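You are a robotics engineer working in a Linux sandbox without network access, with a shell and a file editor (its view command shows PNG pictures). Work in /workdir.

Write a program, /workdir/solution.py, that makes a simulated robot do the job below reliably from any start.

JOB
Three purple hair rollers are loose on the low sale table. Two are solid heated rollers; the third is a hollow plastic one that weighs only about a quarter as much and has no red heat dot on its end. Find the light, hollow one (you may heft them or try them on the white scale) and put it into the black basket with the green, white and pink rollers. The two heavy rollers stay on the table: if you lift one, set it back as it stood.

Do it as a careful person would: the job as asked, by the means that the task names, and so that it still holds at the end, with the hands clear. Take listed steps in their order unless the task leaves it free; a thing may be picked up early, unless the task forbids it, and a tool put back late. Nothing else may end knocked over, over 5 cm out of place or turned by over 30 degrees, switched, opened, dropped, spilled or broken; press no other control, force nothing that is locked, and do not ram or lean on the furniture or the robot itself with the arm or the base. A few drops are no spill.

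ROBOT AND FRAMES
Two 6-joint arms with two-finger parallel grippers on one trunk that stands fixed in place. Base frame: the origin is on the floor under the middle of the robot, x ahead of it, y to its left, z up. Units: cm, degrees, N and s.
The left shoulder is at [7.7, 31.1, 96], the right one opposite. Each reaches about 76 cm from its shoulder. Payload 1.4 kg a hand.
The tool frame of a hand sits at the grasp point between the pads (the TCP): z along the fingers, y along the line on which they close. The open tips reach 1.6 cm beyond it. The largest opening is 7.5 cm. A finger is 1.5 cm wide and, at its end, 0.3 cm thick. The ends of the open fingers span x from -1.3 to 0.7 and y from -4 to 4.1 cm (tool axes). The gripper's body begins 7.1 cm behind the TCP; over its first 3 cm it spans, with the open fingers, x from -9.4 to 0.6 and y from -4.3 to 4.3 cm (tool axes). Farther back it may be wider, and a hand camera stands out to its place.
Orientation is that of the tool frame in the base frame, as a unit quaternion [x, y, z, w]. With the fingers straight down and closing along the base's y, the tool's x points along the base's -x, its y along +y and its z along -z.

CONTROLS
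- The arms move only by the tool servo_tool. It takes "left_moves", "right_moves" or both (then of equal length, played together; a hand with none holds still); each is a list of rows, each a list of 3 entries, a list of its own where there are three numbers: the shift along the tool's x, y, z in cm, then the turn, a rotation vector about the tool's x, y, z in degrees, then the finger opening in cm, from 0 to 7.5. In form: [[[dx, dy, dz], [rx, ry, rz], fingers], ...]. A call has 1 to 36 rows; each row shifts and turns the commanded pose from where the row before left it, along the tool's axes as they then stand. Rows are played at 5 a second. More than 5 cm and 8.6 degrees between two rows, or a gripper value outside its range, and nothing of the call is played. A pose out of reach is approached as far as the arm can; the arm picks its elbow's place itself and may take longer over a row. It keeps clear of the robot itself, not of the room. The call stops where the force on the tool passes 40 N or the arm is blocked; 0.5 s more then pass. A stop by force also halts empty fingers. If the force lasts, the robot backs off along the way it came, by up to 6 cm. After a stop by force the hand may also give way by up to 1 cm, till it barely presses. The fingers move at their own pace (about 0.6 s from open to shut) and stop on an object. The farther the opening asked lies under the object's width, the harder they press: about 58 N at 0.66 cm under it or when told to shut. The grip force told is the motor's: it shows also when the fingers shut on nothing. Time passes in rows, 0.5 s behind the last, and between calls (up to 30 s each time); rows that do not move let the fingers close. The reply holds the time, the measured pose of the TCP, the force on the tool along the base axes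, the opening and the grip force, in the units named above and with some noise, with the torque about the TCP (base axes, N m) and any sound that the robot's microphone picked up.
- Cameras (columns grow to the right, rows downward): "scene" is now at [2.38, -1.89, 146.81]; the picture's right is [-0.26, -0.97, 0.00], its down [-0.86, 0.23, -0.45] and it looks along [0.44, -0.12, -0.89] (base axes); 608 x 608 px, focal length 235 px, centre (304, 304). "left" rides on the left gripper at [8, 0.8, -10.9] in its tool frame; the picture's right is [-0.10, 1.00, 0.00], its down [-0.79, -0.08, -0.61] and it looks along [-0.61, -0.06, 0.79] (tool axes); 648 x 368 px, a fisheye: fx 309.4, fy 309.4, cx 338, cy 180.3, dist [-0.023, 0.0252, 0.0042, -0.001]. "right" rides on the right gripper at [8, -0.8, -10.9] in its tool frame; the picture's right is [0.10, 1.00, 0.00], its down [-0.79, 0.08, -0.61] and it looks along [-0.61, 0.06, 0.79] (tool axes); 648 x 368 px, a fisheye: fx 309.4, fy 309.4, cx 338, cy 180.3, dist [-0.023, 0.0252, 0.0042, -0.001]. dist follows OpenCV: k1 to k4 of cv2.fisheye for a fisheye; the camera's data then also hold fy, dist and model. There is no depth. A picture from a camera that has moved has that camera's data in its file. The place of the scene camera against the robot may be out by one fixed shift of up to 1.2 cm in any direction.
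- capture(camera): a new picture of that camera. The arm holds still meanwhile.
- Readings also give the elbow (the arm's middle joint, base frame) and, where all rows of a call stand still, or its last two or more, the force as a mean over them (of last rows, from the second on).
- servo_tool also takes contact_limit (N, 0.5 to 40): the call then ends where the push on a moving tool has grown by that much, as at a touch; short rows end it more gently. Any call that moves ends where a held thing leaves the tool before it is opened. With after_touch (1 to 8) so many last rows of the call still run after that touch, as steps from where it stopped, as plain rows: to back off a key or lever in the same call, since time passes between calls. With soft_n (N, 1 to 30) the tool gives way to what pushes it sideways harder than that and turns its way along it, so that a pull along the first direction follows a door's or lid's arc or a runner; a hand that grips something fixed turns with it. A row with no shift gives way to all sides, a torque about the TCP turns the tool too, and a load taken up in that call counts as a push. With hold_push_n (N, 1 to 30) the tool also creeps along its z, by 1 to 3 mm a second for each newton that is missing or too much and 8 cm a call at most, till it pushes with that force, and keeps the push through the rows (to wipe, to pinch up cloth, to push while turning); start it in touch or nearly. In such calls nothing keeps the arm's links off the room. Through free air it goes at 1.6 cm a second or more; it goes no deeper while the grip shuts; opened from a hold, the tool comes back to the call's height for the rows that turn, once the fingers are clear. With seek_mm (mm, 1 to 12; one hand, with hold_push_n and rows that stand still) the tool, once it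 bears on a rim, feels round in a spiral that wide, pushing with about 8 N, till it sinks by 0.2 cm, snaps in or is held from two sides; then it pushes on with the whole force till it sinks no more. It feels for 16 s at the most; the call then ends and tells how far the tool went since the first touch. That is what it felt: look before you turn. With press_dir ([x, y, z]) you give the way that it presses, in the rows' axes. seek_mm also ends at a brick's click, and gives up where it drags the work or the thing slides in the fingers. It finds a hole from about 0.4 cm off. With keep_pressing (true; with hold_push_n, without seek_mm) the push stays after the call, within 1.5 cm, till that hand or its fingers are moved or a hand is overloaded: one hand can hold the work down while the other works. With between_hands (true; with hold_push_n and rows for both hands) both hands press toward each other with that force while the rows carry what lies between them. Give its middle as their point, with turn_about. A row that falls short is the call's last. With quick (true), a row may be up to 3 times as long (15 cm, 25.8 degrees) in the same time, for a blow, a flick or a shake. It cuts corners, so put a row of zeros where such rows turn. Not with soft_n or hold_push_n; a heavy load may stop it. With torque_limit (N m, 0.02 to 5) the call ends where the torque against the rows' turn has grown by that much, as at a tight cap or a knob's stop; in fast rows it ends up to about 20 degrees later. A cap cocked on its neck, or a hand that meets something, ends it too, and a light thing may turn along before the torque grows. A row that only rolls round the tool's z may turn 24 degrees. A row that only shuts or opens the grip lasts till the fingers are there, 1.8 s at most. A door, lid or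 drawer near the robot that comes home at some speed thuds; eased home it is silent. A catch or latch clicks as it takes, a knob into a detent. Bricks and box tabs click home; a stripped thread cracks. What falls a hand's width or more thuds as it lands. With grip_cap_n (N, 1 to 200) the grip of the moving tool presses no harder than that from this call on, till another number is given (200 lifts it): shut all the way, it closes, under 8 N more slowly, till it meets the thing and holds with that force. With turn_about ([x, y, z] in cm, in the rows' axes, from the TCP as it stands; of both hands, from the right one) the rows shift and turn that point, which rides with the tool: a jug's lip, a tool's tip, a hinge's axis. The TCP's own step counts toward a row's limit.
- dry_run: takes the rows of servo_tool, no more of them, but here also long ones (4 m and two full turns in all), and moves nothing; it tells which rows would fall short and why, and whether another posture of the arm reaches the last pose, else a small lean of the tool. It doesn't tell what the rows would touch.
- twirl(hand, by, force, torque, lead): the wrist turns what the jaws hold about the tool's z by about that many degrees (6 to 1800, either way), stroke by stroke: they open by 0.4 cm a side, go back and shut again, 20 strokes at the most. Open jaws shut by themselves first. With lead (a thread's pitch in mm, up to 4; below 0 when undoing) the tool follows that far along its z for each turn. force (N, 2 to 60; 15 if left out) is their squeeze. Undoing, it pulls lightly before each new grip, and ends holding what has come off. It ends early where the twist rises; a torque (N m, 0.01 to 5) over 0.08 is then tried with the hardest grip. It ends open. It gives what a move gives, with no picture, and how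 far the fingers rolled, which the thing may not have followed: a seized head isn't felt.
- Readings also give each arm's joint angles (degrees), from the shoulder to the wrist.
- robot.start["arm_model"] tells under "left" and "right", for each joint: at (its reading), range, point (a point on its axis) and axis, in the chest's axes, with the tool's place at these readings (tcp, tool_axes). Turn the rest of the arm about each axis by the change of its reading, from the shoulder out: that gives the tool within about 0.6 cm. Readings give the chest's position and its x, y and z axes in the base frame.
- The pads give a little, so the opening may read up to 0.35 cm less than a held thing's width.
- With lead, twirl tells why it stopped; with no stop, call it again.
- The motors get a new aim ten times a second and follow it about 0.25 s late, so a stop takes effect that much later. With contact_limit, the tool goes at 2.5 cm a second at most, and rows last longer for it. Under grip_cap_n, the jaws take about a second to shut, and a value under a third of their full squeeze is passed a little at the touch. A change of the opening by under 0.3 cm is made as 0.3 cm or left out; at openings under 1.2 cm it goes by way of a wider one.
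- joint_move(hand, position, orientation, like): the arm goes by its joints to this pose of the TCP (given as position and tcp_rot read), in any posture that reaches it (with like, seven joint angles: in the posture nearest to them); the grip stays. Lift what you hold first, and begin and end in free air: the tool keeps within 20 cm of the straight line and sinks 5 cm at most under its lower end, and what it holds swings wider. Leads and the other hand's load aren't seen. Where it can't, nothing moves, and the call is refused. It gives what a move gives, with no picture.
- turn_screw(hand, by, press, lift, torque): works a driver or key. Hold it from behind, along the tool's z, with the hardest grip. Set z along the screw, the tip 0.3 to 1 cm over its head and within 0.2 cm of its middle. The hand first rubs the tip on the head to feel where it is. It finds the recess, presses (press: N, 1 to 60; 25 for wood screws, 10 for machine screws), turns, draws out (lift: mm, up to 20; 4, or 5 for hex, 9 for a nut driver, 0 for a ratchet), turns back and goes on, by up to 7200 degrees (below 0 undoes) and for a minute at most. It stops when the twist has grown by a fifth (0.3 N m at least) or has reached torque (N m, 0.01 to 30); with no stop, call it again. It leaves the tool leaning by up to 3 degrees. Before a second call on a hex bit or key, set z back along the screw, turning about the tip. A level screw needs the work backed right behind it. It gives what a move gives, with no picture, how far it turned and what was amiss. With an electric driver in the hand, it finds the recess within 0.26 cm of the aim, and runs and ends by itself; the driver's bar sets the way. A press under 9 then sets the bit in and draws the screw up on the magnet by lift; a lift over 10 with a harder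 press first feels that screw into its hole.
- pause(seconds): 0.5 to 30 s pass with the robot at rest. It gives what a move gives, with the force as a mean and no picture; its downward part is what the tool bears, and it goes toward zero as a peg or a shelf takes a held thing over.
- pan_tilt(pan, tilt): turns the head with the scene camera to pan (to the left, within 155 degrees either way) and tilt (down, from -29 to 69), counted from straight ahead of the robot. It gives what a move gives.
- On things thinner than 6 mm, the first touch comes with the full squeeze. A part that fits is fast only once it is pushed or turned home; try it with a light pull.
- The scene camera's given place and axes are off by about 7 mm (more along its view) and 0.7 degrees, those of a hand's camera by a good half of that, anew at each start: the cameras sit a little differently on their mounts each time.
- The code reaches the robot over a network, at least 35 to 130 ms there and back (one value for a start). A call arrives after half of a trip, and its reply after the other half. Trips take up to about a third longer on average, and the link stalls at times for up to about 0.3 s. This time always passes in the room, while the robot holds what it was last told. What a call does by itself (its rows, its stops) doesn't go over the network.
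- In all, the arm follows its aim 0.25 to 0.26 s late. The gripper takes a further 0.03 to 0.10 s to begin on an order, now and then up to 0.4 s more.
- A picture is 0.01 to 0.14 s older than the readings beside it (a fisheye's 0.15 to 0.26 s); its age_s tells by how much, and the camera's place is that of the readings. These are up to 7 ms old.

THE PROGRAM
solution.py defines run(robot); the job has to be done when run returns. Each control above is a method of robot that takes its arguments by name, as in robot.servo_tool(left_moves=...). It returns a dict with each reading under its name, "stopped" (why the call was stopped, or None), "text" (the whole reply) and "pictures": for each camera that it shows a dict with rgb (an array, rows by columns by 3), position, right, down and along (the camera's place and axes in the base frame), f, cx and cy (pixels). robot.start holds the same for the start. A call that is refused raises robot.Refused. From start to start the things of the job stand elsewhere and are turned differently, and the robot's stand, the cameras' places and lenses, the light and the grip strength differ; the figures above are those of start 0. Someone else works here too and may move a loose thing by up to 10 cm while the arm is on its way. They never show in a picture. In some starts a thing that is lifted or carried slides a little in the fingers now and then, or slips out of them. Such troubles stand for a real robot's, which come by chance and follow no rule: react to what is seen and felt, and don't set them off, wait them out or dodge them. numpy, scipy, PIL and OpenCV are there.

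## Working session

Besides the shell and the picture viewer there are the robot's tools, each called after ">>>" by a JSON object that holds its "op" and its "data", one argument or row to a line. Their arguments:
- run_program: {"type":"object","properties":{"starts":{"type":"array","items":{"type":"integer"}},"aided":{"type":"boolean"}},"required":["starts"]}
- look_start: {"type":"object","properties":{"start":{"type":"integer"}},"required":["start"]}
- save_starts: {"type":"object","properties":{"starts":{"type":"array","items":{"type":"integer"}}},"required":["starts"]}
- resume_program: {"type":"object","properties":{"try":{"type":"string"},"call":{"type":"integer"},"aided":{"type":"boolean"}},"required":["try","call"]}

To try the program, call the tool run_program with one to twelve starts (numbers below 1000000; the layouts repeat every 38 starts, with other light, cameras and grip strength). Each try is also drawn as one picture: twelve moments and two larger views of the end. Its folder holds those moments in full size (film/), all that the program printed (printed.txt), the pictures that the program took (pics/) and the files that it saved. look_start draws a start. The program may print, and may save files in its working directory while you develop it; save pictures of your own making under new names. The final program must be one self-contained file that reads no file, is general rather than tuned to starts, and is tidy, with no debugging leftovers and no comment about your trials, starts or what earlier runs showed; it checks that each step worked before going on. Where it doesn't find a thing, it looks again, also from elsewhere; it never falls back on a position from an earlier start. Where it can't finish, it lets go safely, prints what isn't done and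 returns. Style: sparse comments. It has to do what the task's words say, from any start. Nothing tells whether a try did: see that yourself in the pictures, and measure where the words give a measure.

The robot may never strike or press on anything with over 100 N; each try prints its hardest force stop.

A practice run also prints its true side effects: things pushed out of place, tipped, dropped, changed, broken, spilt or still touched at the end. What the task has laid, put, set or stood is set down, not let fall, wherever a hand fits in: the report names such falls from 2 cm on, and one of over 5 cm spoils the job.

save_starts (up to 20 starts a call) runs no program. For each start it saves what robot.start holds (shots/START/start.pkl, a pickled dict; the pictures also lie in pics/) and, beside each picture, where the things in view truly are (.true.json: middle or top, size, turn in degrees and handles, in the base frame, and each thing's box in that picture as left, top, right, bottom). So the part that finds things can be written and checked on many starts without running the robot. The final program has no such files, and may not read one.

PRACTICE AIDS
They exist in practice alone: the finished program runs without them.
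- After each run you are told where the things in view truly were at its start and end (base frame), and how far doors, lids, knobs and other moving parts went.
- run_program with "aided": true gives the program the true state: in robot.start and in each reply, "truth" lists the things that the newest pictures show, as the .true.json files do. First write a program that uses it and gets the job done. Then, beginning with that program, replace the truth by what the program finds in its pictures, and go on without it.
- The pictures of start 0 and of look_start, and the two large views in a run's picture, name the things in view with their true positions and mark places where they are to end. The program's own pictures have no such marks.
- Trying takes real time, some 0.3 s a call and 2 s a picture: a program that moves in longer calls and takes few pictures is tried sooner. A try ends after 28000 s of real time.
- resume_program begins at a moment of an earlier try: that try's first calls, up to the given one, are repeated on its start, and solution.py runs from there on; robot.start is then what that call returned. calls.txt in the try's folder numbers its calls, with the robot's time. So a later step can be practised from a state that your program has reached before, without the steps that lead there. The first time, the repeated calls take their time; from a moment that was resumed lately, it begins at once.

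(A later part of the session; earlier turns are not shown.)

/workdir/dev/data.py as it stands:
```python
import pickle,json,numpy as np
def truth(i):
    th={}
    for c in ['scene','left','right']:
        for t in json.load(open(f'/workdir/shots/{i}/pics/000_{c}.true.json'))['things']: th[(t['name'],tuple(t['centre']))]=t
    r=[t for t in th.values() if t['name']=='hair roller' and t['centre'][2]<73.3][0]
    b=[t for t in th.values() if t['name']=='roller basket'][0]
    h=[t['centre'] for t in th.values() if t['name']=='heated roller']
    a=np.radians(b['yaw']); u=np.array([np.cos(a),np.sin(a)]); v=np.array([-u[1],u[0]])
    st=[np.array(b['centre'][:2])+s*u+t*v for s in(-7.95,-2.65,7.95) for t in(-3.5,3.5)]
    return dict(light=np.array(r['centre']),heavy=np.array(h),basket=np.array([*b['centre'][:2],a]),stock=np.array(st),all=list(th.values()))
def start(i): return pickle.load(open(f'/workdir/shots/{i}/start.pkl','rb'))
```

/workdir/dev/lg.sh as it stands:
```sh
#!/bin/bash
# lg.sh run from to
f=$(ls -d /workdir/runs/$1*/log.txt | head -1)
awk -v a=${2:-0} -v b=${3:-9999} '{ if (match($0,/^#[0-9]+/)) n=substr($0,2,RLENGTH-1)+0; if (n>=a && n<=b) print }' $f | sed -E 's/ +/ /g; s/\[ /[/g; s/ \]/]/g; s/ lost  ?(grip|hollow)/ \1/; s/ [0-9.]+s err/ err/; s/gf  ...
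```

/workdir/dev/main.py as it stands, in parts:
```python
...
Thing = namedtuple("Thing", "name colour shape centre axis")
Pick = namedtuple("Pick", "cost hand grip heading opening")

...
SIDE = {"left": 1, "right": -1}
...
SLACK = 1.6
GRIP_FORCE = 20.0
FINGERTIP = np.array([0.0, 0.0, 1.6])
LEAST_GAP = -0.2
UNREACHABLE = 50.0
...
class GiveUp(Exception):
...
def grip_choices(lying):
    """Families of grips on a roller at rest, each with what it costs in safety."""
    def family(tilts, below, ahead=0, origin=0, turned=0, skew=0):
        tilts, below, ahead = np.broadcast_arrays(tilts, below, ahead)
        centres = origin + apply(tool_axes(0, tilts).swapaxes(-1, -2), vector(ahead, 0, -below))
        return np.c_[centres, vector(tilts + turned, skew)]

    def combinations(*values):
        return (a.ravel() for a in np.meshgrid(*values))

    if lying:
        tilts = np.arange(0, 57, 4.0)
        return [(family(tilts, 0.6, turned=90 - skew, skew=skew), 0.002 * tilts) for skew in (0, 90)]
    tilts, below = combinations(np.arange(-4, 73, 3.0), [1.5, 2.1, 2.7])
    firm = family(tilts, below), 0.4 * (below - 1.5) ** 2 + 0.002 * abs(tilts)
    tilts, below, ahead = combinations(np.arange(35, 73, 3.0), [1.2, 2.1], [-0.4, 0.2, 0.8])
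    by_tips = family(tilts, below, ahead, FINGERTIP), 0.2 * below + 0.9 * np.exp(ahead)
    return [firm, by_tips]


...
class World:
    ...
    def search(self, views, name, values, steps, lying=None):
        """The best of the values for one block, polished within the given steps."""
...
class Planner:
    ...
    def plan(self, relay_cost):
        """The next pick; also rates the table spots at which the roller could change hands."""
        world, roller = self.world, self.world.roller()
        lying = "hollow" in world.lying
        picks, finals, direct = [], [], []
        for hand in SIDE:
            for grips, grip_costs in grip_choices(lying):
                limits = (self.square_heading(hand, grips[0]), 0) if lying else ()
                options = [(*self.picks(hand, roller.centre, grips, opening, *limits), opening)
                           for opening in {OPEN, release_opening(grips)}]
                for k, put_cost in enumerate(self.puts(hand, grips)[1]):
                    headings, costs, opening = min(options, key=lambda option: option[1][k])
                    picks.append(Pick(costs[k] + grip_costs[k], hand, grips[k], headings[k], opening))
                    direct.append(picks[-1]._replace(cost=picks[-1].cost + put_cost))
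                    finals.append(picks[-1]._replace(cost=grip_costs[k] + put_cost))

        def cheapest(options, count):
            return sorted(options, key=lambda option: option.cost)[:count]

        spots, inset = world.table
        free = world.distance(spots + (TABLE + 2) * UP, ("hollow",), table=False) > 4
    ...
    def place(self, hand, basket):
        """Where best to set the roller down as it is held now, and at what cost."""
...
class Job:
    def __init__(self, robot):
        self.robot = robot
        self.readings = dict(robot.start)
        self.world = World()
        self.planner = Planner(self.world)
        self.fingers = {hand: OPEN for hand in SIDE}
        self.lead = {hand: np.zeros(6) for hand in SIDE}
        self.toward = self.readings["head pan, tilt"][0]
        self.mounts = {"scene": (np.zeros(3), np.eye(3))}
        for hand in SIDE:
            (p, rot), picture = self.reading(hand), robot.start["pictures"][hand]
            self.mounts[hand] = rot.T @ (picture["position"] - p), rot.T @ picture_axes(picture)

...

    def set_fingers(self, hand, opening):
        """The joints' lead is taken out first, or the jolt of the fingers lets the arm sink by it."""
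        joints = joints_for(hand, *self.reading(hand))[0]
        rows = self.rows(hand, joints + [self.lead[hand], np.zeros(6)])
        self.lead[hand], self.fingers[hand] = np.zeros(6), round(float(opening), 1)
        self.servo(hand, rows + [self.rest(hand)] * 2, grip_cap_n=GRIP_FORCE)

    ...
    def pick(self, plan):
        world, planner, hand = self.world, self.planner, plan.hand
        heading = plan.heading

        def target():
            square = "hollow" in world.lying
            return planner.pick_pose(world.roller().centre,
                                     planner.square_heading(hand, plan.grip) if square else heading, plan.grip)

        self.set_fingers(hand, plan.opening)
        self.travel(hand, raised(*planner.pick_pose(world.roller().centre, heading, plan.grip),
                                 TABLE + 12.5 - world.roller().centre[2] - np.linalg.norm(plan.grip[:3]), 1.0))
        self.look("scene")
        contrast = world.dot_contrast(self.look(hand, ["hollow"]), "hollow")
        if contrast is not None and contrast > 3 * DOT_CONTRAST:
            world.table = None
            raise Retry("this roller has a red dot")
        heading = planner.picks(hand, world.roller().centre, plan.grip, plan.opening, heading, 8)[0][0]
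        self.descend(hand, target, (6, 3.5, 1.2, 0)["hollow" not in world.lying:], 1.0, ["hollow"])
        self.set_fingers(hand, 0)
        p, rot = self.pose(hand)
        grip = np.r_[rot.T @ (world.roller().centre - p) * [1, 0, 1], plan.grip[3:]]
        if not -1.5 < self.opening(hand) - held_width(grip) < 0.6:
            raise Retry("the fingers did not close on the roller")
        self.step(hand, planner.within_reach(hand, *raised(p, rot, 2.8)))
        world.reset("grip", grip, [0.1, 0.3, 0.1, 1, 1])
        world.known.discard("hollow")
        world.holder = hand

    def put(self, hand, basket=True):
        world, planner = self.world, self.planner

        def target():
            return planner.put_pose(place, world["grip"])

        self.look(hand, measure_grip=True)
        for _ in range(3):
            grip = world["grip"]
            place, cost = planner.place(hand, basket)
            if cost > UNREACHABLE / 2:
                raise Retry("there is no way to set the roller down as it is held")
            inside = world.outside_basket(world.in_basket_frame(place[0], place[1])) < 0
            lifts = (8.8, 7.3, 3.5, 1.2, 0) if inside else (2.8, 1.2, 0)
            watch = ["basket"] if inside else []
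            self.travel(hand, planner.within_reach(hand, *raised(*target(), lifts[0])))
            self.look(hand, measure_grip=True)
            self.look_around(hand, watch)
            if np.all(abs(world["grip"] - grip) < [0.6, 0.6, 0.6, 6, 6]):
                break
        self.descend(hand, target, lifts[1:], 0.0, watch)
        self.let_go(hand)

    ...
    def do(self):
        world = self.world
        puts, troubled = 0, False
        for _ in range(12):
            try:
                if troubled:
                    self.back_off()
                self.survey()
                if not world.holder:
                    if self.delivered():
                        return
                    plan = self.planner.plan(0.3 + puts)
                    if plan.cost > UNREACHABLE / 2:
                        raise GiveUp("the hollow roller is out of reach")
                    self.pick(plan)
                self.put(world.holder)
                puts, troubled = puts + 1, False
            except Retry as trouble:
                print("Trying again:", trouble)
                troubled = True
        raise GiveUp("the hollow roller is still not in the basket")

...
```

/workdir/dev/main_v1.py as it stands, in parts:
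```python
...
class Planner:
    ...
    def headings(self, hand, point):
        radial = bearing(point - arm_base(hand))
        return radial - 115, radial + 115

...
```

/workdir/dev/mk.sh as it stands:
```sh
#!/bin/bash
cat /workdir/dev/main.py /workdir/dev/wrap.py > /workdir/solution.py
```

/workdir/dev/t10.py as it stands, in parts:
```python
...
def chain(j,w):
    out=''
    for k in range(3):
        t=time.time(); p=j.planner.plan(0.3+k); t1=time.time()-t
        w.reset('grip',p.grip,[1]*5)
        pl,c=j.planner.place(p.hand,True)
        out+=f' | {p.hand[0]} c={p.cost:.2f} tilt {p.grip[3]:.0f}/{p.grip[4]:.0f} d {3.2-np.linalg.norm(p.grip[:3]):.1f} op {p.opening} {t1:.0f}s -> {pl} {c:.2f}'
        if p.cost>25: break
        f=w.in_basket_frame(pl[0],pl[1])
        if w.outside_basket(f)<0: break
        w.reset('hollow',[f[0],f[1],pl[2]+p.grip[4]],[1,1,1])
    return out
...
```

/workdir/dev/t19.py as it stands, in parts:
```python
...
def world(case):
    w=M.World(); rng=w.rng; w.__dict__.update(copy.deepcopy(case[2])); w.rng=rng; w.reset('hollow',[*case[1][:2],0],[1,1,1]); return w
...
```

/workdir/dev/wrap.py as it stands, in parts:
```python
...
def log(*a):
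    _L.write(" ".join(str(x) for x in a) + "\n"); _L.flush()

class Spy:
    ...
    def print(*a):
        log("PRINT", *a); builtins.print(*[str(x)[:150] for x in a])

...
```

>>> {"op": "run_program", "data": {
  "starts": [20,25,29,30],
  "aided": true
}}

```text
start 20: the program ran to its end; ended at 216 s after 116 calls; force stops 0; side effects: none; picture: runs/013_start20/film.png
truly, at the start (base frame, cm): hair roller middle [57.5, 7.9, 73.2], turned -63.0 degrees; roller basket middle [59.4, -8.5, 75.0], turned -3.0 degrees; heated roller middle [49.8, 12.7, 73.0], turned -141.0 degrees; heated roller middle [79.8, 17.6, 73.0], turned -31.0 degrees; hair roller middle [51.6, -4.5, 73.5], turned -3.0 degrees; hair roller middle [51.2, -11.5, 73.5], turned -3.0 degrees; hair roller middle [56.9, -4.8, 73.5], turned -3.0 degrees; hair roller middle [56.5, -11.8, 73.5], turned -3.0 degrees
truly, at the end (base frame, cm): hair roller middle [58.6, 5.1, 73.2], turned -86.0 degrees; roller basket middle [59.4, -8.5, 75.0], turned -3.0 degrees; heated roller middle [49.8, 12.7, 73.0], turned -141.0 degrees; heated roller middle [79.8, 17.6, 73.0], turned -31.0 degrees; hair roller middle [56.9, -4.8, 73.5], turned -3.0 degrees; hair roller middle [51.6, -4.5, 73.5], turned -3.0 degrees; hair roller middle [67.5, -5.4, 73.5], turned -3.0 degrees; hair roller middle [56.5, -11.8, 73.5], turned -3.0 degrees; hair roller middle [51.2, -11.5, 73.5], turned -3.0 degrees; hair roller middle [67.1, -12.4, 73.5], turned -3.0 degrees; dye scale middle [84.0, 2.1, 70.9], turned 4.0 degrees; dye scale tare button middle [90.0, -6.1, 71.9], slid to -0.0 (shut 0.0, open 0.2)
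truly, parts that move: dye scale tare button slides from 0 (shut) to 2 (open) mm: -0 at the start, -0 to -0 on the way, -0 at the end
held 0.2 1.2 20 [4.19, 4.19, 4.19, 4.19] [ 0.24 -0.   -0.01  0.    0.  ]
held 0.8 1.2 3 [3.8, 3.8, 3.8, 3.8] [ 0.3  -0.    0.11  0.    0.  ]
held 0.2 2.1 4 [4.14, 4.14, 4.14, 4.14] [-0.24 -0.08  0.2   0.19 -0.01]
retry 0.5 1.2 6 the fingers did not close on the roller
held -0.4 2.1 20 [4.12, 4.12, 4.12, 4.12] [-0.47 -0.06 -0.09 -0.15 -0.04]
Done: the hollow roller is in the basket.
calls 116 pictures 44 t 216.5

start 25: the program ran to its end; ended at 230 s after 125 calls; force stops 0; side effects: none; picture: runs/013_start25/film.png
truly, at the start (base frame, cm): hair roller middle [62.1, 9.0, 73.2], turned -168.0 degrees; roller basket middle [52.1, -18.2, 75.0], turned 177.0 degrees; heated roller middle [51.7, 4.3, 73.0], turned 28.0 degrees; heated roller middle [71.1, 7.7, 73.0], turned 148.0 degrees; hair roller middle [44.4, -14.3, 73.5], turned 177.0 degrees; hair roller middle [44.0, -21.3, 73.5], turned 177.0 degrees; hair roller middle [54.9, -14.8, 73.5], turned 177.0 degrees; hair roller middle [54.6, -21.8, 73.5], turned 177.0 degrees; hair roller middle [60.2, -15.1, 73.5], turned 177.0 degrees; hair roller middle [59.9, -22.1, 73.5], turned 177.0 degrees
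truly, at the end (base frame, cm): hair roller middle [62.5, 9.0, 73.2], turned -151.0 degrees; roller basket middle [52.1, -18.2, 75.0], turned 177.0 degrees; heated roller middle [51.7, 4.3, 73.0], turned 28.0 degrees; heated roller middle [71.1, 7.7, 73.0], turned 148.0 degrees; hair roller middle [60.2, -15.1, 73.5], turned 177.0 degrees; hair roller middle [54.9, -14.8, 73.5], turned 177.0 degrees; dye scale middle [85.0, 1.2, 70.9], turned 2.0 degrees; hair roller middle [44.4, -14.3, 73.5], turned 177.0 degrees; hair roller middle [59.9, -22.1, 73.5], turned 177.0 degrees; hair roller middle [44.0, -21.3, 73.5], turned 177.0 degrees; hair roller middle [54.6, -21.8, 73.5], turned 177.0 degrees
held 0.2 1.2 20 [4.27, 4.27, 4.27, 4.27] [ 0.2  -0.04  0.07  0.1   0.01]
held 0.8 1.2 3 [4.15, 4.15, 4.15, 4.15] [ 0.31 -0.01 -0.07 -0.04  0.29]
held 0.2 2.1 4 [4.12, 4.12, 4.12, 4.12] [-0.2  -0.12  0.29 -0.47  1.01]
held 0.5 1.2 6 [4.16, 4.16, 4.16, 4.16] [ 0.23 -0.06 -0.11  0.22  0.28]
held -0.4 2.1 20 [4.25, 4.25, 4.24, 4.24] [ 0.06 -0.04 -0.05 -0.27  0.24]
Done: the hollow roller is in the basket.
calls 125 pictures 45 t 229.5

start 29: the program ran to its end; ended at 236 s after 125 calls; force stops 0; side effects: none; picture: runs/013_start29/film.png
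truly, at the start (base frame, cm): hair roller middle [67.5, 13.4, 73.2], turned 78.0 degrees; roller basket middle [48.3, -10.3, 75.0], turned -105.0 degrees; heated roller middle [38.2, 14.8, 73.0], turned 113.0 degrees; heated roller middle [73.4, 14.9, 73.0], turned -4.0 degrees; hair roller middle [42.9, -17.0, 73.5], turned -105.0 degrees; hair roller middle [45.6, -6.8, 73.5], turned -105.0 degrees; hair roller middle [49.6, -18.8, 73.5], turned -105.0 degrees; hair roller middle [46.9, -1.7, 73.5], turned -105.0 degrees; hair roller middle [52.3, -8.6, 73.5], turned -105.0 degrees; hair roller middle [53.7, -3.4, 73.5], turned -105.0 degrees
truly, at the end (base frame, cm): hair roller middle [67.0, 11.1, 73.2], turned 81.0 degrees; roller basket middle [48.3, -10.3, 75.0], turned -105.0 degrees; heated roller middle [38.2, 14.8, 73.0], turned 113.0 degrees; heated roller middle [73.4, 14.9, 73.0], turned -4.0 degrees; hair roller middle [53.7, -3.4, 73.5], turned -105.0 degrees; dye scale middle [78.4, -2.3, 70.9], turned -1.0 degrees; hair roller middle [46.9, -1.7, 73.5], turned -105.0 degrees; hair roller middle [52.3, -8.6, 73.5], turned -105.0 degrees; hair roller middle [45.6, -6.8, 73.5], turned -105.0 degrees; dye scale tare button middle [83.8, -11.0, 71.9], slid to -0.0 (shut 0.0, open 0.2); hair roller middle [42.9, -17.0, 73.5], turned -105.0 degrees; hair roller middle [49.6, -18.8, 73.5], turned -105.0 degrees
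truly, parts that move: dye scale tare button slides from 0 (shut) to 2 (open) mm: -0 at the start, -0 to -0 on the way, -0 at the end
held 0.2 1.2 20 [4.29, 4.29, 4.29, 4.29] [ 0.21 -0.39  0.02  0.09  0.15]
held 0.8 1.2 3 [4.21, 4.21, 4.21, 4.21] [ 0.1  -0.44 -0.    0.31  0.12]
held 0.2 2.1 4 [4.33, 4.33, 4.33, 4.33] [ 0.08 -0.4   0.01  0.16 -0.12]
held 0.5 1.2 6 [4.25, 4.25, 4.25, 4.25] [ 0.05 -0.42  0.03 -0.02  0.03]
held -0.4 2.1 20 [4.29, 4.29, 4.29, 4.29] [ 0.16 -0.4   0.01  0.51  0.13]
Done: the hollow roller is in the basket.
calls 125 pictures 45 t 235.6

start 30: the program ran to its end; ended at 230 s after 125 calls; force stops 0; side effects: none; picture: runs/013_start30/film.png
truly, at the start (base frame, cm): hair roller middle [61.7, 9.4, 73.2], turned 74.0 degrees; roller basket middle [54.8, -17.7, 75.0], turned 162.0 degrees; heated roller middle [50.5, 8.2, 73.0], turned -69.0 degrees; heated roller middle [71.9, 3.6, 73.0], turned -28.0 degrees; hair roller middle [46.2, -18.6, 73.5], turned 162.0 degrees; hair roller middle [48.4, -11.9, 73.5], turned 162.0 degrees; hair roller middle [56.3, -21.9, 73.5], turned 162.0 degrees; hair roller middle [58.5, -15.2, 73.5], turned 162.0 degrees; hair roller middle [61.4, -23.5, 73.5], turned 162.0 degrees; hair roller middle [63.5, -16.8, 73.5], turned 162.0 degrees
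truly, at the end (base frame, cm): hair roller middle [61.6, 8.7, 73.2], turned 76.0 degrees; roller basket middle [54.8, -17.7, 75.0], turned 162.0 degrees; heated roller middle [50.5, 8.2, 73.0], turned -69.0 degrees; heated roller middle [71.9, 3.6, 73.0], turned -28.0 degrees; hair roller middle [58.5, -15.2, 73.5], turned 162.0 degrees; hair roller middle [48.4, -11.9, 73.5], turned 162.0 degrees; hair roller middle [63.5, -16.8, 73.5], turned 162.0 degrees; dye scale middle [83.6, -8.1, 70.9], turned -6.0 degrees; hair roller middle [56.3, -21.9, 73.5], turned 162.0 degrees; hair roller middle [46.2, -18.6, 73.5], turned 162.0 degrees; hair roller middle [61.4, -23.5, 73.5], turned 162.0 degrees
held 0.2 1.2 20 [4.3, 4.3, 4.3, 4.3] [ 0.21 -0.16 -0.04  0.38 -0.31]
held 0.8 1.2 3 [4.35, 4.35, 4.35, 4.35] [ 0.16 -0.13  0.03 -0.01 -0.04]
held 0.2 2.1 4 [4.3, 4.3, 4.3, 4.3] [ 0.33 -0.15  0.09  0.6  -0.23]
held 0.5 1.2 6 [4.35, 4.35, 4.35, 4.35] [ 0.54 -0.17 -0.28 -0.41 -0.32]
held -0.4 2.1 20 [4.28, 4.28, 4.28, 4.28] [ 0.05 -0.12  0.03  0.34 -0.27]
Done: the hollow roller is in the basket.
calls 125 pictures 45 t 230.5
```

```bash
cd /workdir/dev; python - <<'EOF'
s=open('main.py').read()
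def rep(a,b,n=1):
    global s
    assert s.count(a)==n,(a,s.count(a))
    s=s.replace(a,b)
rep('"cost hand grip heading opening"','"cost hand grip heading opening firm"')
rep('GRIP_FORCE = 20.0\n','GRIP_FORCE, PINCH_FORCE = 20.0, 3.5\n')
rep('''    """Families of grips on a roller at rest, each with what it costs in safety."""
''','''    """Families of grips on a roller at rest: the grips, their costs, and whether they are firm.

    A pinch with the very tips reaches farthest, but only serves to fetch the roller nearer.
    """
''')
rep('0.002 * tilts) for skew in (0, 90)]','0.002 * tilts, True) for skew in (0, 90)]')
rep('0.4 * (below - 1.5) ** 2 + 0.002 * abs(tilts)\n','0.4 * (below - 1.5) ** 2 + 0.002 * abs(tilts), True\n')
rep('''    by_tips = family(tilts, below, ahead, FINGERTIP), 0.2 * below + 0.9 * np.exp(ahead)
    return [firm, by_tips]''','''    pinches = family(tilts, below, ahead, FINGERTIP), 0.4 + 0.2 * below + 0.6 * np.exp(ahead), False
    return [firm, pinches]''')
rep('for grips, grip_costs in grip_choices(lying):','for grips, grip_costs, firm in grip_choices(lying):')
rep('''                for k, put_cost in enumerate(self.puts(hand, grips)[1]):
''','''                put_costs = self.puts(hand, grips)[1] if firm else [UNREACHABLE] * len(grips)
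                for k, put_cost in enumerate(put_costs):
''')
rep('grips[k], headings[k], opening))','grips[k], headings[k], opening, firm))')
rep('''        self.lead = {hand: np.zeros(6) for hand in SIDE}
''','''        self.lead = {hand: np.zeros(6) for hand in SIDE}
        self.firm = True
''')
rep('grip_cap_n=GRIP_FORCE)','grip_cap_n=force)')
rep('def set_fingers(self, hand, opening):','def set_fingers(self, hand, opening, force=GRIP_FORCE):')
rep('self.set_fingers(hand, 0)\n','self.set_fingers(hand, 0, GRIP_FORCE if plan.firm else PINCH_FORCE)\n')
rep('''        world.holder = hand

''','''        world.holder, self.firm = hand, plan.firm

''')
rep('def put(self, hand, basket=True):','def put(self, hand, basket):')
rep('''                self.put(world.holder)
                puts, troubled = puts + 1, False''','''                self.put(world.holder, basket=self.firm)
                puts, troubled = puts + self.firm, False''')
open('main.py','w').write(s)
s=open('t10.py').read()
rep('j.planner.place(p.hand,True)','j.planner.place(p.hand,p.firm)')
open('t10.py','w').write(s)
EOF
./mk.sh; python t10.py 9 23
```

```text
9  | l c=2.72 tilt 62/0 d 0.5 op 5.800000000000001 3s -> [  2.2   0.3 -67.8   0.1   0. ] 1.10
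23  | l c=4.13 tilt 62/0 d 0.2 op 7.5 4s -> [-16.   16.7 -34.5   0.   -1.1] 2.53 | r c=2.06 tilt 53/0 d 1.1 op 7.5 8s -> [ 2.9 -0.  18.   0.9  0. ] 1.77
```

>>> {"op": "run_program", "data": {
  "starts": [1,2,21,26,27,28,31,32,33,37],
  "aided": true
}}

```text
start 1: the program ran to its end; ended at 121 s after 77 calls; force stops 0; side effects: none; picture: runs/014_start1/film.png
truly, at the start (base frame, cm): hair roller middle [70.9, 17.9, 73.2], turned 110.0 degrees; roller basket middle [69.4, -6.2, 75.0], turned -103.0 degrees; heated roller middle [63.3, 20.6, 73.0], turned 3.0 degrees; heated roller middle [80.5, 20.7, 73.0], turned -125.0 degrees; hair roller middle [64.2, -13.1, 73.5], turned -103.0 degrees; hair roller middle [66.6, -2.8, 73.5], turned -103.0 degrees
truly, at the end (base frame, cm): hair roller middle [68.8, -9.4, 73.5], turned 86.0 degrees; roller basket middle [69.4, -6.2, 75.0], turned -103.0 degrees; heated roller middle [63.3, 20.6, 73.0], turned 3.0 degrees; heated roller middle [80.5, 20.7, 73.0], turned -125.0 degrees; hair net box middle [21.5, 66.9, 118.0], turned 8.0 degrees
Done: the hollow roller is in the basket.
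calls 77 pictures 47 t 120.4

start 2: the program ran to its end; ended at 123 s after 77 calls; force stops 0; side effects: none; picture: runs/014_start2/film.png
truly, at the start (base frame, cm): hair roller middle [69.3, 8.1, 73.2], turned 105.0 degrees; roller basket middle [68.0, -10.5, 75.0], turned 93.0 degrees; heated roller middle [64.0, 15.9, 73.0], turned -159.0 degrees; heated roller middle [81.5, 13.9, 73.0], turned -172.0 degrees; hair roller middle [64.6, -13.4, 73.5], turned 93.0 degrees; hair roller middle [65.0, -18.7, 73.5], turned 93.0 degrees; hair roller middle [64.0, -2.8, 73.5], turned 93.0 degrees
truly, at the end (base frame, cm): hair roller middle [67.1, -8.5, 73.5], turned 143.0 degrees; roller basket middle [68.0, -10.5, 75.0], turned 93.0 degrees; heated roller middle [64.0, 15.9, 73.0], turned -159.0 degrees; heated roller middle [81.5, 13.9, 73.0], turned -172.0 degrees; hair net box middle [33.9, 66.3, 88.5], turned 0.0 degrees; hair net box middle [35.0, 66.4, 118.0], turned 3.0 degrees; hair clip box middle [23.0, 65.9, 86.7], turned 3.0 degrees; hair clip box middle [24.1, 65.6, 121.5], turned 4.0 degrees
truly, parts that move: dye scale tare button slides from 0 (shut) to 2 (open) mm: -0 at the start, -0 to -0 on the way, -0 at the end
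Done: the hollow roller is in the basket.
calls 77 pictures 47 t 122.6

start 21: the program ran to its end; ended at 113 s after 77 calls; force stops 0; side effects: none; picture: runs/014_start21/film.png
truly, at the start (base frame, cm): hair roller middle [66.2, 12.1, 73.2], turned 155.0 degrees; roller basket middle [64.0, -13.4, 75.0], turned 10.0 degrees; heated roller middle [58.6, 13.5, 73.0], turned 157.0 degrees; heated roller middle [80.1, 6.8, 73.0], turned -153.0 degrees; hair roller middle [55.5, -11.3, 73.5], turned 10.0 degrees; hair roller middle [56.7, -18.2, 73.5], turned 10.0 degrees; hair roller middle [60.7, -10.4, 73.5], turned 10.0 degrees; hair roller middle [61.9, -17.3, 73.5], turned 10.0 degrees
truly, at the end (base frame, cm): hair roller middle [67.3, -13.3, 73.5], turned -176.0 degrees; roller basket middle [64.0, -13.4, 75.0], turned 10.0 degrees; heated roller middle [58.6, 13.5, 73.0], turned 157.0 degrees; heated roller middle [80.1, 6.8, 73.0], turned -153.0 degrees; hair net box middle [37.9, 65.7, 88.5], turned -5.0 degrees; hair net box middle [39.1, 65.7, 118.0], turned -1.0 degrees; hair clip box middle [27.0, 66.1, 86.7], turned -2.0 degrees; hair clip box middle [28.1, 65.7, 121.5], turned 0.0 degrees; hair roller middle [56.7, -18.2, 73.5], turned 10.0 degrees; hair roller middle [55.5, -11.3, 73.5], turned 10.0 degrees; perm rod box middle [15.9, 66.6, 119.7], turned 0.0 degrees; perm rod box middle [15.0, 66.5, 85.0], turned 0.0 degrees; hair roller middle [61.9, -17.3, 73.5], turned 10.0 degrees; hair roller middle [60.7, -10.4, 73.5], turned 10.0 degrees
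Done: the hollow roller is in the basket.
calls 77 pictures 47 t 113.0

start 26: the program ran to its end; ended at 99 s after 59 calls; force stops 0; side effects: none; picture: runs/014_start26/film.png
truly, at the start (base frame, cm): hair roller middle [63.8, 3.2, 73.2], turned -107.0 degrees; roller basket middle [64.2, -16.2, 75.0], turned 74.0 degrees; heated roller middle [70.5, 6.6, 73.0], turned -73.0 degrees; heated roller middle [77.9, 9.0, 73.0], turned 160.0 degrees; hair roller middle [58.7, -23.0, 73.5], turned 74.0 degrees; hair roller middle [60.1, -17.9, 73.5], turned 74.0 degrees; hair roller middle [62.9, -7.7, 73.5], turned 74.0 degrees
truly, at the end (base frame, cm): hair roller middle [64.3, -13.7, 73.5], turned -94.0 degrees; roller basket middle [64.2, -16.2, 75.0], turned 74.0 degrees; heated roller middle [70.5, 6.6, 73.0], turned -73.0 degrees; heated roller middle [77.9, 9.0, 73.0], turned 160.0 degrees; hair net box middle [40.6, 63.9, 88.5], turned -7.0 degrees; hair net box middle [41.7, 63.8, 118.0], turned -4.0 degrees
Trying again: not where it was: hollow
Done: the hollow roller is in the basket.
calls 59 pictures 35 t 98.7

start 27: the program ran to its end; ended at 124 s after 77 calls; force stops 0; side effects: none; picture: runs/014_start27/film.png
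truly, at the start (base frame, cm): hair roller middle [69.4, 6.7, 73.2], turned -83.0 degrees; roller basket middle [60.1, -13.4, 75.0], turned -3.0 degrees; heated roller middle [58.7, 2.3, 73.0], turned -96.0 degrees; heated roller middle [76.1, 5.1, 73.0], turned 145.0 degrees; hair clip box middle [27.5, 64.7, 86.7], turned -2.0 degrees; hair net box middle [38.4, 64.2, 88.5], turned -5.0 degrees; hair net box middle [39.5, 64.1, 118.0], turned -2.0 degrees; perm rod box middle [15.5, 65.2, 85.0], turned 0.0 degrees; hair bead box middle [2.1, 65.7, 88.5], turned -5.0 degrees; hair roller middle [52.3, -9.5, 73.5], turned -3.0 degrees; hair roller middle [52.0, -16.5, 73.5], turned -3.0 degrees; hair roller middle [57.6, -9.8, 73.5], turned -3.0 degrees; hair roller middle [57.3, -16.8, 73.5], turned -3.0 degrees
truly, at the end (base frame, cm): hair roller middle [63.3, -13.6, 73.5], turned -118.0 degrees; roller basket middle [60.1, -13.4, 75.0], turned -3.0 degrees; heated roller middle [58.7, 2.3, 73.0], turned -96.0 degrees; heated roller middle [76.1, 5.1, 73.0], turned 145.0 degrees; hair roller middle [52.0, -16.5, 73.5], turned -3.0 degrees; hair net box middle [39.5, 64.1, 118.0], turned -2.0 degrees
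Done: the hollow roller is in the basket.
calls 77 pictures 47 t 123.5

start 28: the program ran to its end; ended at 100 s after 54 calls; force stops 0; side effects: none; picture: runs/014_start28/film.png
truly, at the start (base frame, cm): hair roller middle [66.7, -47.7, 73.2], turned 78.0 degrees; roller basket middle [38.9, -56.1, 75.0], turned 83.0 degrees; heated roller middle [44.5, -30.9, 73.0], turned 108.0 degrees; heated roller middle [74.2, -57.6, 73.0], turned 19.0 degrees; hair roller middle [36.4, -47.8, 73.5], turned 83.0 degrees; hair roller middle [43.4, -48.7, 73.5], turned 83.0 degrees; hair roller middle [35.1, -58.3, 73.5], turned 83.0 degrees; hair roller middle [42.0, -59.2, 73.5], turned 83.0 degrees; hair roller middle [34.4, -63.6, 73.5], turned 83.0 degrees
truly, at the end (base frame, cm): hair roller middle [39.0, -53.2, 73.5], turned 10.0 degrees; roller basket middle [38.9, -56.1, 75.0], turned 83.0 degrees; heated roller middle [44.5, -30.9, 73.0], turned 108.0 degrees; heated roller middle [74.2, -57.6, 73.0], turned 19.0 degrees; hair roller middle [34.4, -63.6, 73.5], turned 83.0 degrees; hair roller middle [35.1, -58.3, 73.5], turned 83.0 degrees; hair roller middle [36.4, -47.8, 73.5], turned 83.0 degrees; hair roller middle [41.4, -64.5, 73.5], turned 83.0 degrees; hair clip box middle [64.7, 31.3, 86.7], turned -47.0 degrees; hair roller middle [42.0, -59.2, 73.5], turned 83.0 degrees; hair roller middle [43.4, -48.7, 73.5], turned 83.0 degrees; hair net box middle [72.0, 23.3, 88.5], turned -50.0 degrees; hair net box middle [72.8, 22.4, 118.0], turned -47.0 degrees
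truly, parts that move: dye scale tare button slides from 0 (shut) to 2 (open) mm: -0 at the start, -0 to -0 on the way, -0 at the end
Trying again: not where it was: hollow
Done: the hollow roller is in the basket.
calls 54 pictures 33 t 99.3

start 31: the program ran to its end; ended at 120 s after 82 calls; force stops 0; side effects: none; picture: runs/014_start31/film.png
truly, at the start (base frame, cm): hair roller middle [73.0, 12.1, 73.2], turned 94.0 degrees; roller basket middle [60.7, -10.9, 75.0], turned -3.0 degrees; heated roller middle [65.7, 11.8, 73.0], turned -102.0 degrees; heated roller middle [86.2, 10.0, 73.0], turned 146.0 degrees; hair clip box middle [24.5, 65.7, 86.7], turned -3.0 degrees; hair net box middle [35.4, 65.0, 88.5], turned -6.0 degrees; perm rod box middle [12.5, 66.5, 85.0], turned -1.0 degrees; hair net box middle [36.5, 65.0, 118.0], turned -3.0 degrees; hair roller middle [52.9, -7.0, 73.5], turned -3.0 degrees; hair roller middle [52.6, -14.0, 73.5], turned -3.0 degrees; hair roller middle [58.2, -7.3, 73.5], turned -3.0 degrees; hair roller middle [57.9, -14.3, 73.5], turned -3.0 degrees
truly, at the end (base frame, cm): hair roller middle [63.5, -10.9, 73.5], turned 32.0 degrees; roller basket middle [60.7, -10.9, 75.0], turned -3.0 degrees; heated roller middle [65.7, 11.8, 73.0], turned -102.0 degrees; heated roller middle [86.2, 10.0, 73.0], turned 146.0 degrees; hair roller middle [52.9, -7.0, 73.5], turned -3.0 degrees
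Done: the hollow roller is in the basket.
calls 82 pictures 51 t 119.4

start 32: the program ran to its end; ended at 71 s after 57 calls; force stops 0; side effects: none; picture: runs/014_start32/film.png
truly, at the start (base frame, cm): hair roller middle [65.5, 9.4, 73.2], turned -11.0 degrees; roller basket middle [58.1, -13.2, 75.0], turned -178.0 degrees; heated roller middle [48.5, 12.1, 73.0], turned -140.0 degrees; heated roller middle [86.0, 6.5, 73.0], turned -87.0 degrees; hair net box middle [35.1, 66.5, 88.5], turned -6.0 degrees; hair clip box middle [24.2, 67.2, 86.7], turned -3.0 degrees; hair net box middle [36.2, 66.4, 118.0], turned -3.0 degrees; perm rod box middle [12.2, 68.0, 85.0], turned -1.0 degrees; hair roller middle [50.1, -10.0, 73.5], turned -178.0 degrees; hair roller middle [50.4, -17.0, 73.5], turned -178.0 degrees; hair bead box middle [-1.1, 68.7, 88.5], turned -6.0 degrees; hair roller middle [60.7, -9.6, 73.5], turned -178.0 degrees; hair roller middle [61.0, -16.6, 73.5], turned -178.0 degrees; hair roller middle [66.0, -9.4, 73.5], turned -178.0 degrees; hair roller middle [66.3, -16.4, 73.5], turned -178.0 degrees
truly, at the end (base frame, cm): hair roller middle [55.6, -13.1, 73.5], turned -41.0 degrees; roller basket middle [58.1, -13.2, 75.0], turned -178.0 degrees; heated roller middle [48.5, 12.1, 73.0], turned -140.0 degrees; heated roller middle [86.0, 6.5, 73.0], turned -87.0 degrees; hair roller middle [50.4, -17.0, 73.5], turned -178.0 degrees; hair net box middle [36.2, 66.4, 118.0], turned -3.0 degrees; hair net box middle [35.1, 66.5, 88.5], turned -6.0 degrees; hair roller middle [50.1, -10.0, 73.5], turned -178.0 degrees; hair roller middle [61.0, -16.6, 73.5], turned -178.0 degrees; hair clip box middle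 [25.3, 66.8, 121.5], turned -2.0 degrees; hair clip box middle [24.2, 67.2, 86.7], turned -3.0 degrees
Done: the hollow roller is in the basket.
calls 57 pictures 37 t 70.8

start 33: the program ran to its end; ended at 66 s after 45 calls; force stops 0; side effects: none; picture: runs/014_start33/film.png
truly, at the start (base frame, cm): hair roller middle [55.9, 9.4, 73.2], turned 80.0 degrees; roller basket middle [60.2, -17.5, 75.0], turned -98.0 degrees; heated roller middle [49.6, 1.7, 73.0], turned 36.0 degrees; heated roller middle [76.9, 10.9, 73.0], turned 172.0 degrees; hair roller middle [57.1, -14.3, 73.5], turned -98.0 degrees; hair roller middle [55.7, -24.8, 73.5], turned -98.0 degrees; hair roller middle [57.9, -9.1, 73.5], turned -98.0 degrees; hair roller middle [64.1, -15.3, 73.5], turned -98.0 degrees; hair roller middle [62.6, -25.8, 73.5], turned -98.0 degrees; hair roller middle [64.8, -10.0, 73.5], turned -98.0 degrees
truly, at the end (base frame, cm): hair roller middle [59.8, -20.4, 73.5], turned 130.0 degrees; roller basket middle [60.2, -17.5, 75.0], turned -98.0 degrees; heated roller middle [49.6, 1.7, 73.0], turned 36.0 degrees; heated roller middle [76.9, 10.9, 73.0], turned 172.0 degrees; hair roller middle [55.7, -24.8, 73.5], turned -98.0 degrees; hair net box middle [38.9, 65.3, 88.5], turned -8.0 degrees; hair net box middle [40.1, 65.2, 118.0], turned -5.0 degrees
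truly, parts that move: dye scale tare button slides from 0 (shut) to 2 (open) mm: -0 at the start, -0 to -0 on the way, -0 at the end
Done: the hollow roller is in the basket.
calls 45 pictures 28 t 65.9

start 37: the program ran to its end; ended at 111 s after 82 calls; force stops 0; side effects: none; picture: runs/014_start37/film.png
truly, at the start (base frame, cm): hair roller middle [55.0, -54.0, 73.2], turned -18.0 degrees; roller basket middle [38.7, -67.4, 75.0], turned -136.0 degrees; heated roller middle [38.9, -40.2, 73.0], turned -18.0 degrees; heated roller middle [70.1, -66.4, 73.0], turned -113.0 degrees; hair bead box middle [47.6, 42.1, 88.5], turned -53.0 degrees; hair pin box middle [41.0, 50.6, 86.7], turned -52.0 degrees; hair bead box middle [48.1, 41.3, 118.0], turned -49.0 degrees; perm rod box middle [56.1, 31.8, 85.0], turned -48.0 degrees; hair net box middle [34.0, 59.0, 88.5], turned -49.0 degrees; perm rod box middle [56.8, 31.1, 119.7], turned -49.0 degrees; hair roller middle [30.6, -70.3, 73.5], turned -136.0 degrees; hair roller middle [38.2, -63.0, 73.5], turned -136.0 degrees; hair clip box middle [63.8, 22.5, 86.7], turned -51.0 degrees; hair roller middle [42.0, -59.3, 73.5], turned -136.0 degrees; hair roller middle [35.4, -75.4, 73.5], turned -136.0 degrees; hair clip box middle [26.9, 67.5, 86.7], turned -49.0 degrees
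truly, at the end (base frame, cm): hair roller middle [36.7, -69.2, 73.5], turned 8.0 degrees; roller basket middle [38.7, -67.4, 75.0], turned -136.0 degrees; heated roller middle [38.9, -40.2, 73.0], turned -18.0 degrees; heated roller middle [70.1, -66.4, 73.0], turned -113.0 degrees; perm rod box middle [56.1, 31.8, 85.0], turned -48.0 degrees; hair clip box middle [63.8, 22.5, 86.7], turned -51.0 degrees; hair roller middle [30.6, -70.3, 73.5], turned -136.0 degrees; hair net box middle [70.6, 14.0, 88.5], turned -53.0 degrees; hair roller middle [38.2, -63.0, 73.5], turned -136.0 degrees; hair net box middle [71.4, 13.1, 118.0], turned -50.0 degrees; hair roller middle [35.4, -75.4, 73.5], turned -136.0 degrees; hair roller middle [42.0, -59.3, 73.5], turned -136.0 degrees
truly, parts that move: dye scale tare button slides from 0 (shut) to 2 (open) mm: -0 at the start, -0 to -0 on the way, -0 at the end
Trying again: not where it was: heated1
Done: the hollow roller is in the basket.
calls 82 pictures 53 t 110.6
```

```bash
cd /workdir; cat > dev/st.py <<'EOF'
import sys,glob,re
for f in sorted(glob.glob(f'/workdir/runs/{sys.argv[1]}*/log.txt')):
    L=open(f).read().splitlines(); out=f.split('/')[-2].ljust(14); gap=9; off=miss=''
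    for l in L:
        l=re.sub(r' +',' ',l).replace('[ ','[').replace(' ]',']')
        m=re.search(r'miss (\[.*\]) ([\d.]+) gap (\S+)',l)
        if m: miss=m[1]; gap=min(gap,float(m[3]))
        m=re.search(r'(?<!basket) off (\[[^]]*\]) tilt (\d+)',l)
        if m: off=m[1]+' t'+m[2]
        if l.startswith('> put'): out+=f' |pick gap {gap}'; gap=9
        if l.startswith('> let_go'): out+=f' put {gap} miss {miss} off {off}'; gap=9
    s=re.findall(r'search (\w+) \[.*\] (\S+)','\n'.join(L))
    print(out,'|',' '.join(a[0]+b for a,b in s))
EOF
python dev/st.py 014; W=170 dev/lg.sh 014_start37 | grep -B3 -A12 "PRINT Try" | sed -E 's/basket off.*//; s/F \[[^]]*\]//'; ls runs/014_start37/v5*
```

```text
014_start1     |pick gap 3.02 put 3.08 miss [0.14 -0.12 0.24] off [0. -0.55 0.05] t0 |pick gap 3.02 put 0.46 miss [0.28 -0.15 0.07] off [-0.38 -0.39 0.06] t3 | u3.00 l0.88 u1.54 l0.67
014_start2     |pick gap 1.25 put 2.2 miss [0.04 0.07 0.1] off [0.17 -0.08 -0.07] t1 |pick gap 2.99 put 0.79 miss [-0.22 -0.24 -0.17] off [-0.02 0.08 -0.04] t0 | u2.88 l0.93 u1.42 l0.90
014_start21    |pick gap 3.04 put 3.09 miss [0.14 -0.07 -0.05] off [-0.39 -0.36 -0.07] t0 |pick gap 2.15 put 0.74 miss [0.26 -0.12 0.19] off [-0.07 0.49 0.16] t1 | u2.62 l0.97 u1.05 l1.06
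014_start26    |pick gap 2.23 put 0.98 miss [0.05 0.24 0.05] off [0.5 -0.19 -0.14] t1 | u3.00 l1.00 u1.30 l0.49
014_start27    |pick gap 3.02 put 3.0 miss [-0.08 0.29 0.08] off [-0.27 -0.78 -0.11] t1 |pick gap 2.23 put 0.94 miss [0.34 0.09 0.33] off [-0.46 -0.61 -0.16] t0 | u2.87 l1.01 u1.78 l0.57
014_start28    |pick gap 2.93 put 1.37 miss [-0.14 0.09 -0.06] off [-0.44 -0.02 -0.02] t0 | u2.88 l1.23 u1.74 l1.20
014_start31    |pick gap 1.81 put 1.68 miss [0.21 -0.06 0.07] off [0.42 0.09 0.12] t2 |pick gap 2.14 put 1.02 miss [0.11 0.07 0.07] off [0.21 0.07 0.11] t1 | u3.00 l1.16 u1.71 l0.51
014_start32    |pick gap 3.03 put 0.66 miss [-0.11 -0.14 -0.11] off [-0.32 -0.26 0.01] t3 | u1.64 l0.94
014_start33    |pick gap 2.97 put 0.7 miss [-0.13 0.07 -0.13] off [-0.28 0.21 -0.12] t2 | u1.02 l0.47
014_start37    |pick gap 2.02 |pick gap 3.36 put 1.4 miss [0.05 -0.08 0.07] off [-1.44 -1.58 0.04] t2 | u1.06 l1.24
#43 see right err [0.21 0.68 0.51 -3.35 -1.87 3.57] lost off [-1.19 -1.34 0.07] tilt 10 
#44 see scene err [1.77 -1.5 -0.04 -0.97 -0.34 0.75] lost held [0.03 0.69 0.65 -3.31 -1.81 3.62] off [-0.96 -1.11 -0.02] tilt 10 
#45 see left err [-0.21 0.11 0.04 3.24 -1.77 -13.45] lost ['heated1'] held [0.03 0.69 0.65 -3.31 -1.81 3.62] off [-0.96 -1.21 0.38] tilt 10 
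PRINT Trying again: not where it was: heated1
> back_off
#46 t=67.3 right 6 rows -> [35.95, -70.18, 85.68] op 4.15   miss [-0.14 0.03 -0.06] 0.6 gap 3.36 |
> survey fit basket 108/111 | fit grip 11/11 |
#47 see scene err [1.8 -1.62 -0.08 -1.03 -0.36 0.78] lost held [-0.02 0.64 0.68 -3.34 -1.81 3.6] off [-1.1 -1.23 -0.07] tilt 11 
#48 see left err [-0.22 0.11 0.04 3.24 -1.77 -13.45] lost held [-0.02 0.64 0.68 -3.34 -1.81 3.6] off [-1.1 -1.23 -0.07] tilt 11 
#49 see right err [-0.09 0.6 0.76 -3.24 -1.85 3.59] lost off [-1.03 -1.23 -0.09] tilt 11 
#47 see scene err [1.82 -1.75 -0.14 -1.09 -0.38 0.81] lost held [-0.14 0.59 0.75 -3.23 -1.83 3.54] off [-1.01 -1.23 -0.06] tilt 11 
#48 see left err [-0.22 0.11 0.04 3.25 -1.77 -13.45] lost ['heated1'] held [-0.14 0.59 0.75 -3.23 -1.83 3.54] off [-1.01 -1.23 -0.06] tilt 11 
#49 see right err [-0.14 0.58 0.8 -3.24 -1.86 3.54] lost off [-1. -1.24 -0.08] tilt 11 
#50 pan_tilt {'pan': -50.0, 'tilt': 52}
< route 0.0s [6.98 -60.98 103.]
#51 t=77.8 right 33 rows -> [6.24, -60.58, 104.02] op 4.15   miss [0. 0.49 0.36] 0.9 gap 21.70 | fit basket 96/96 | fit grip 0/0 |
runs/014_start37/v510_left.jpg
runs/014_start37/v514_left.jpg
runs/014_start37/v518_left.jpg
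runs/014_start37/v522_left.jpg
runs/014_start37/v527_left.jpg
runs/014_start37/v545_left.jpg
runs/014_start37/v548_left.jpg
```

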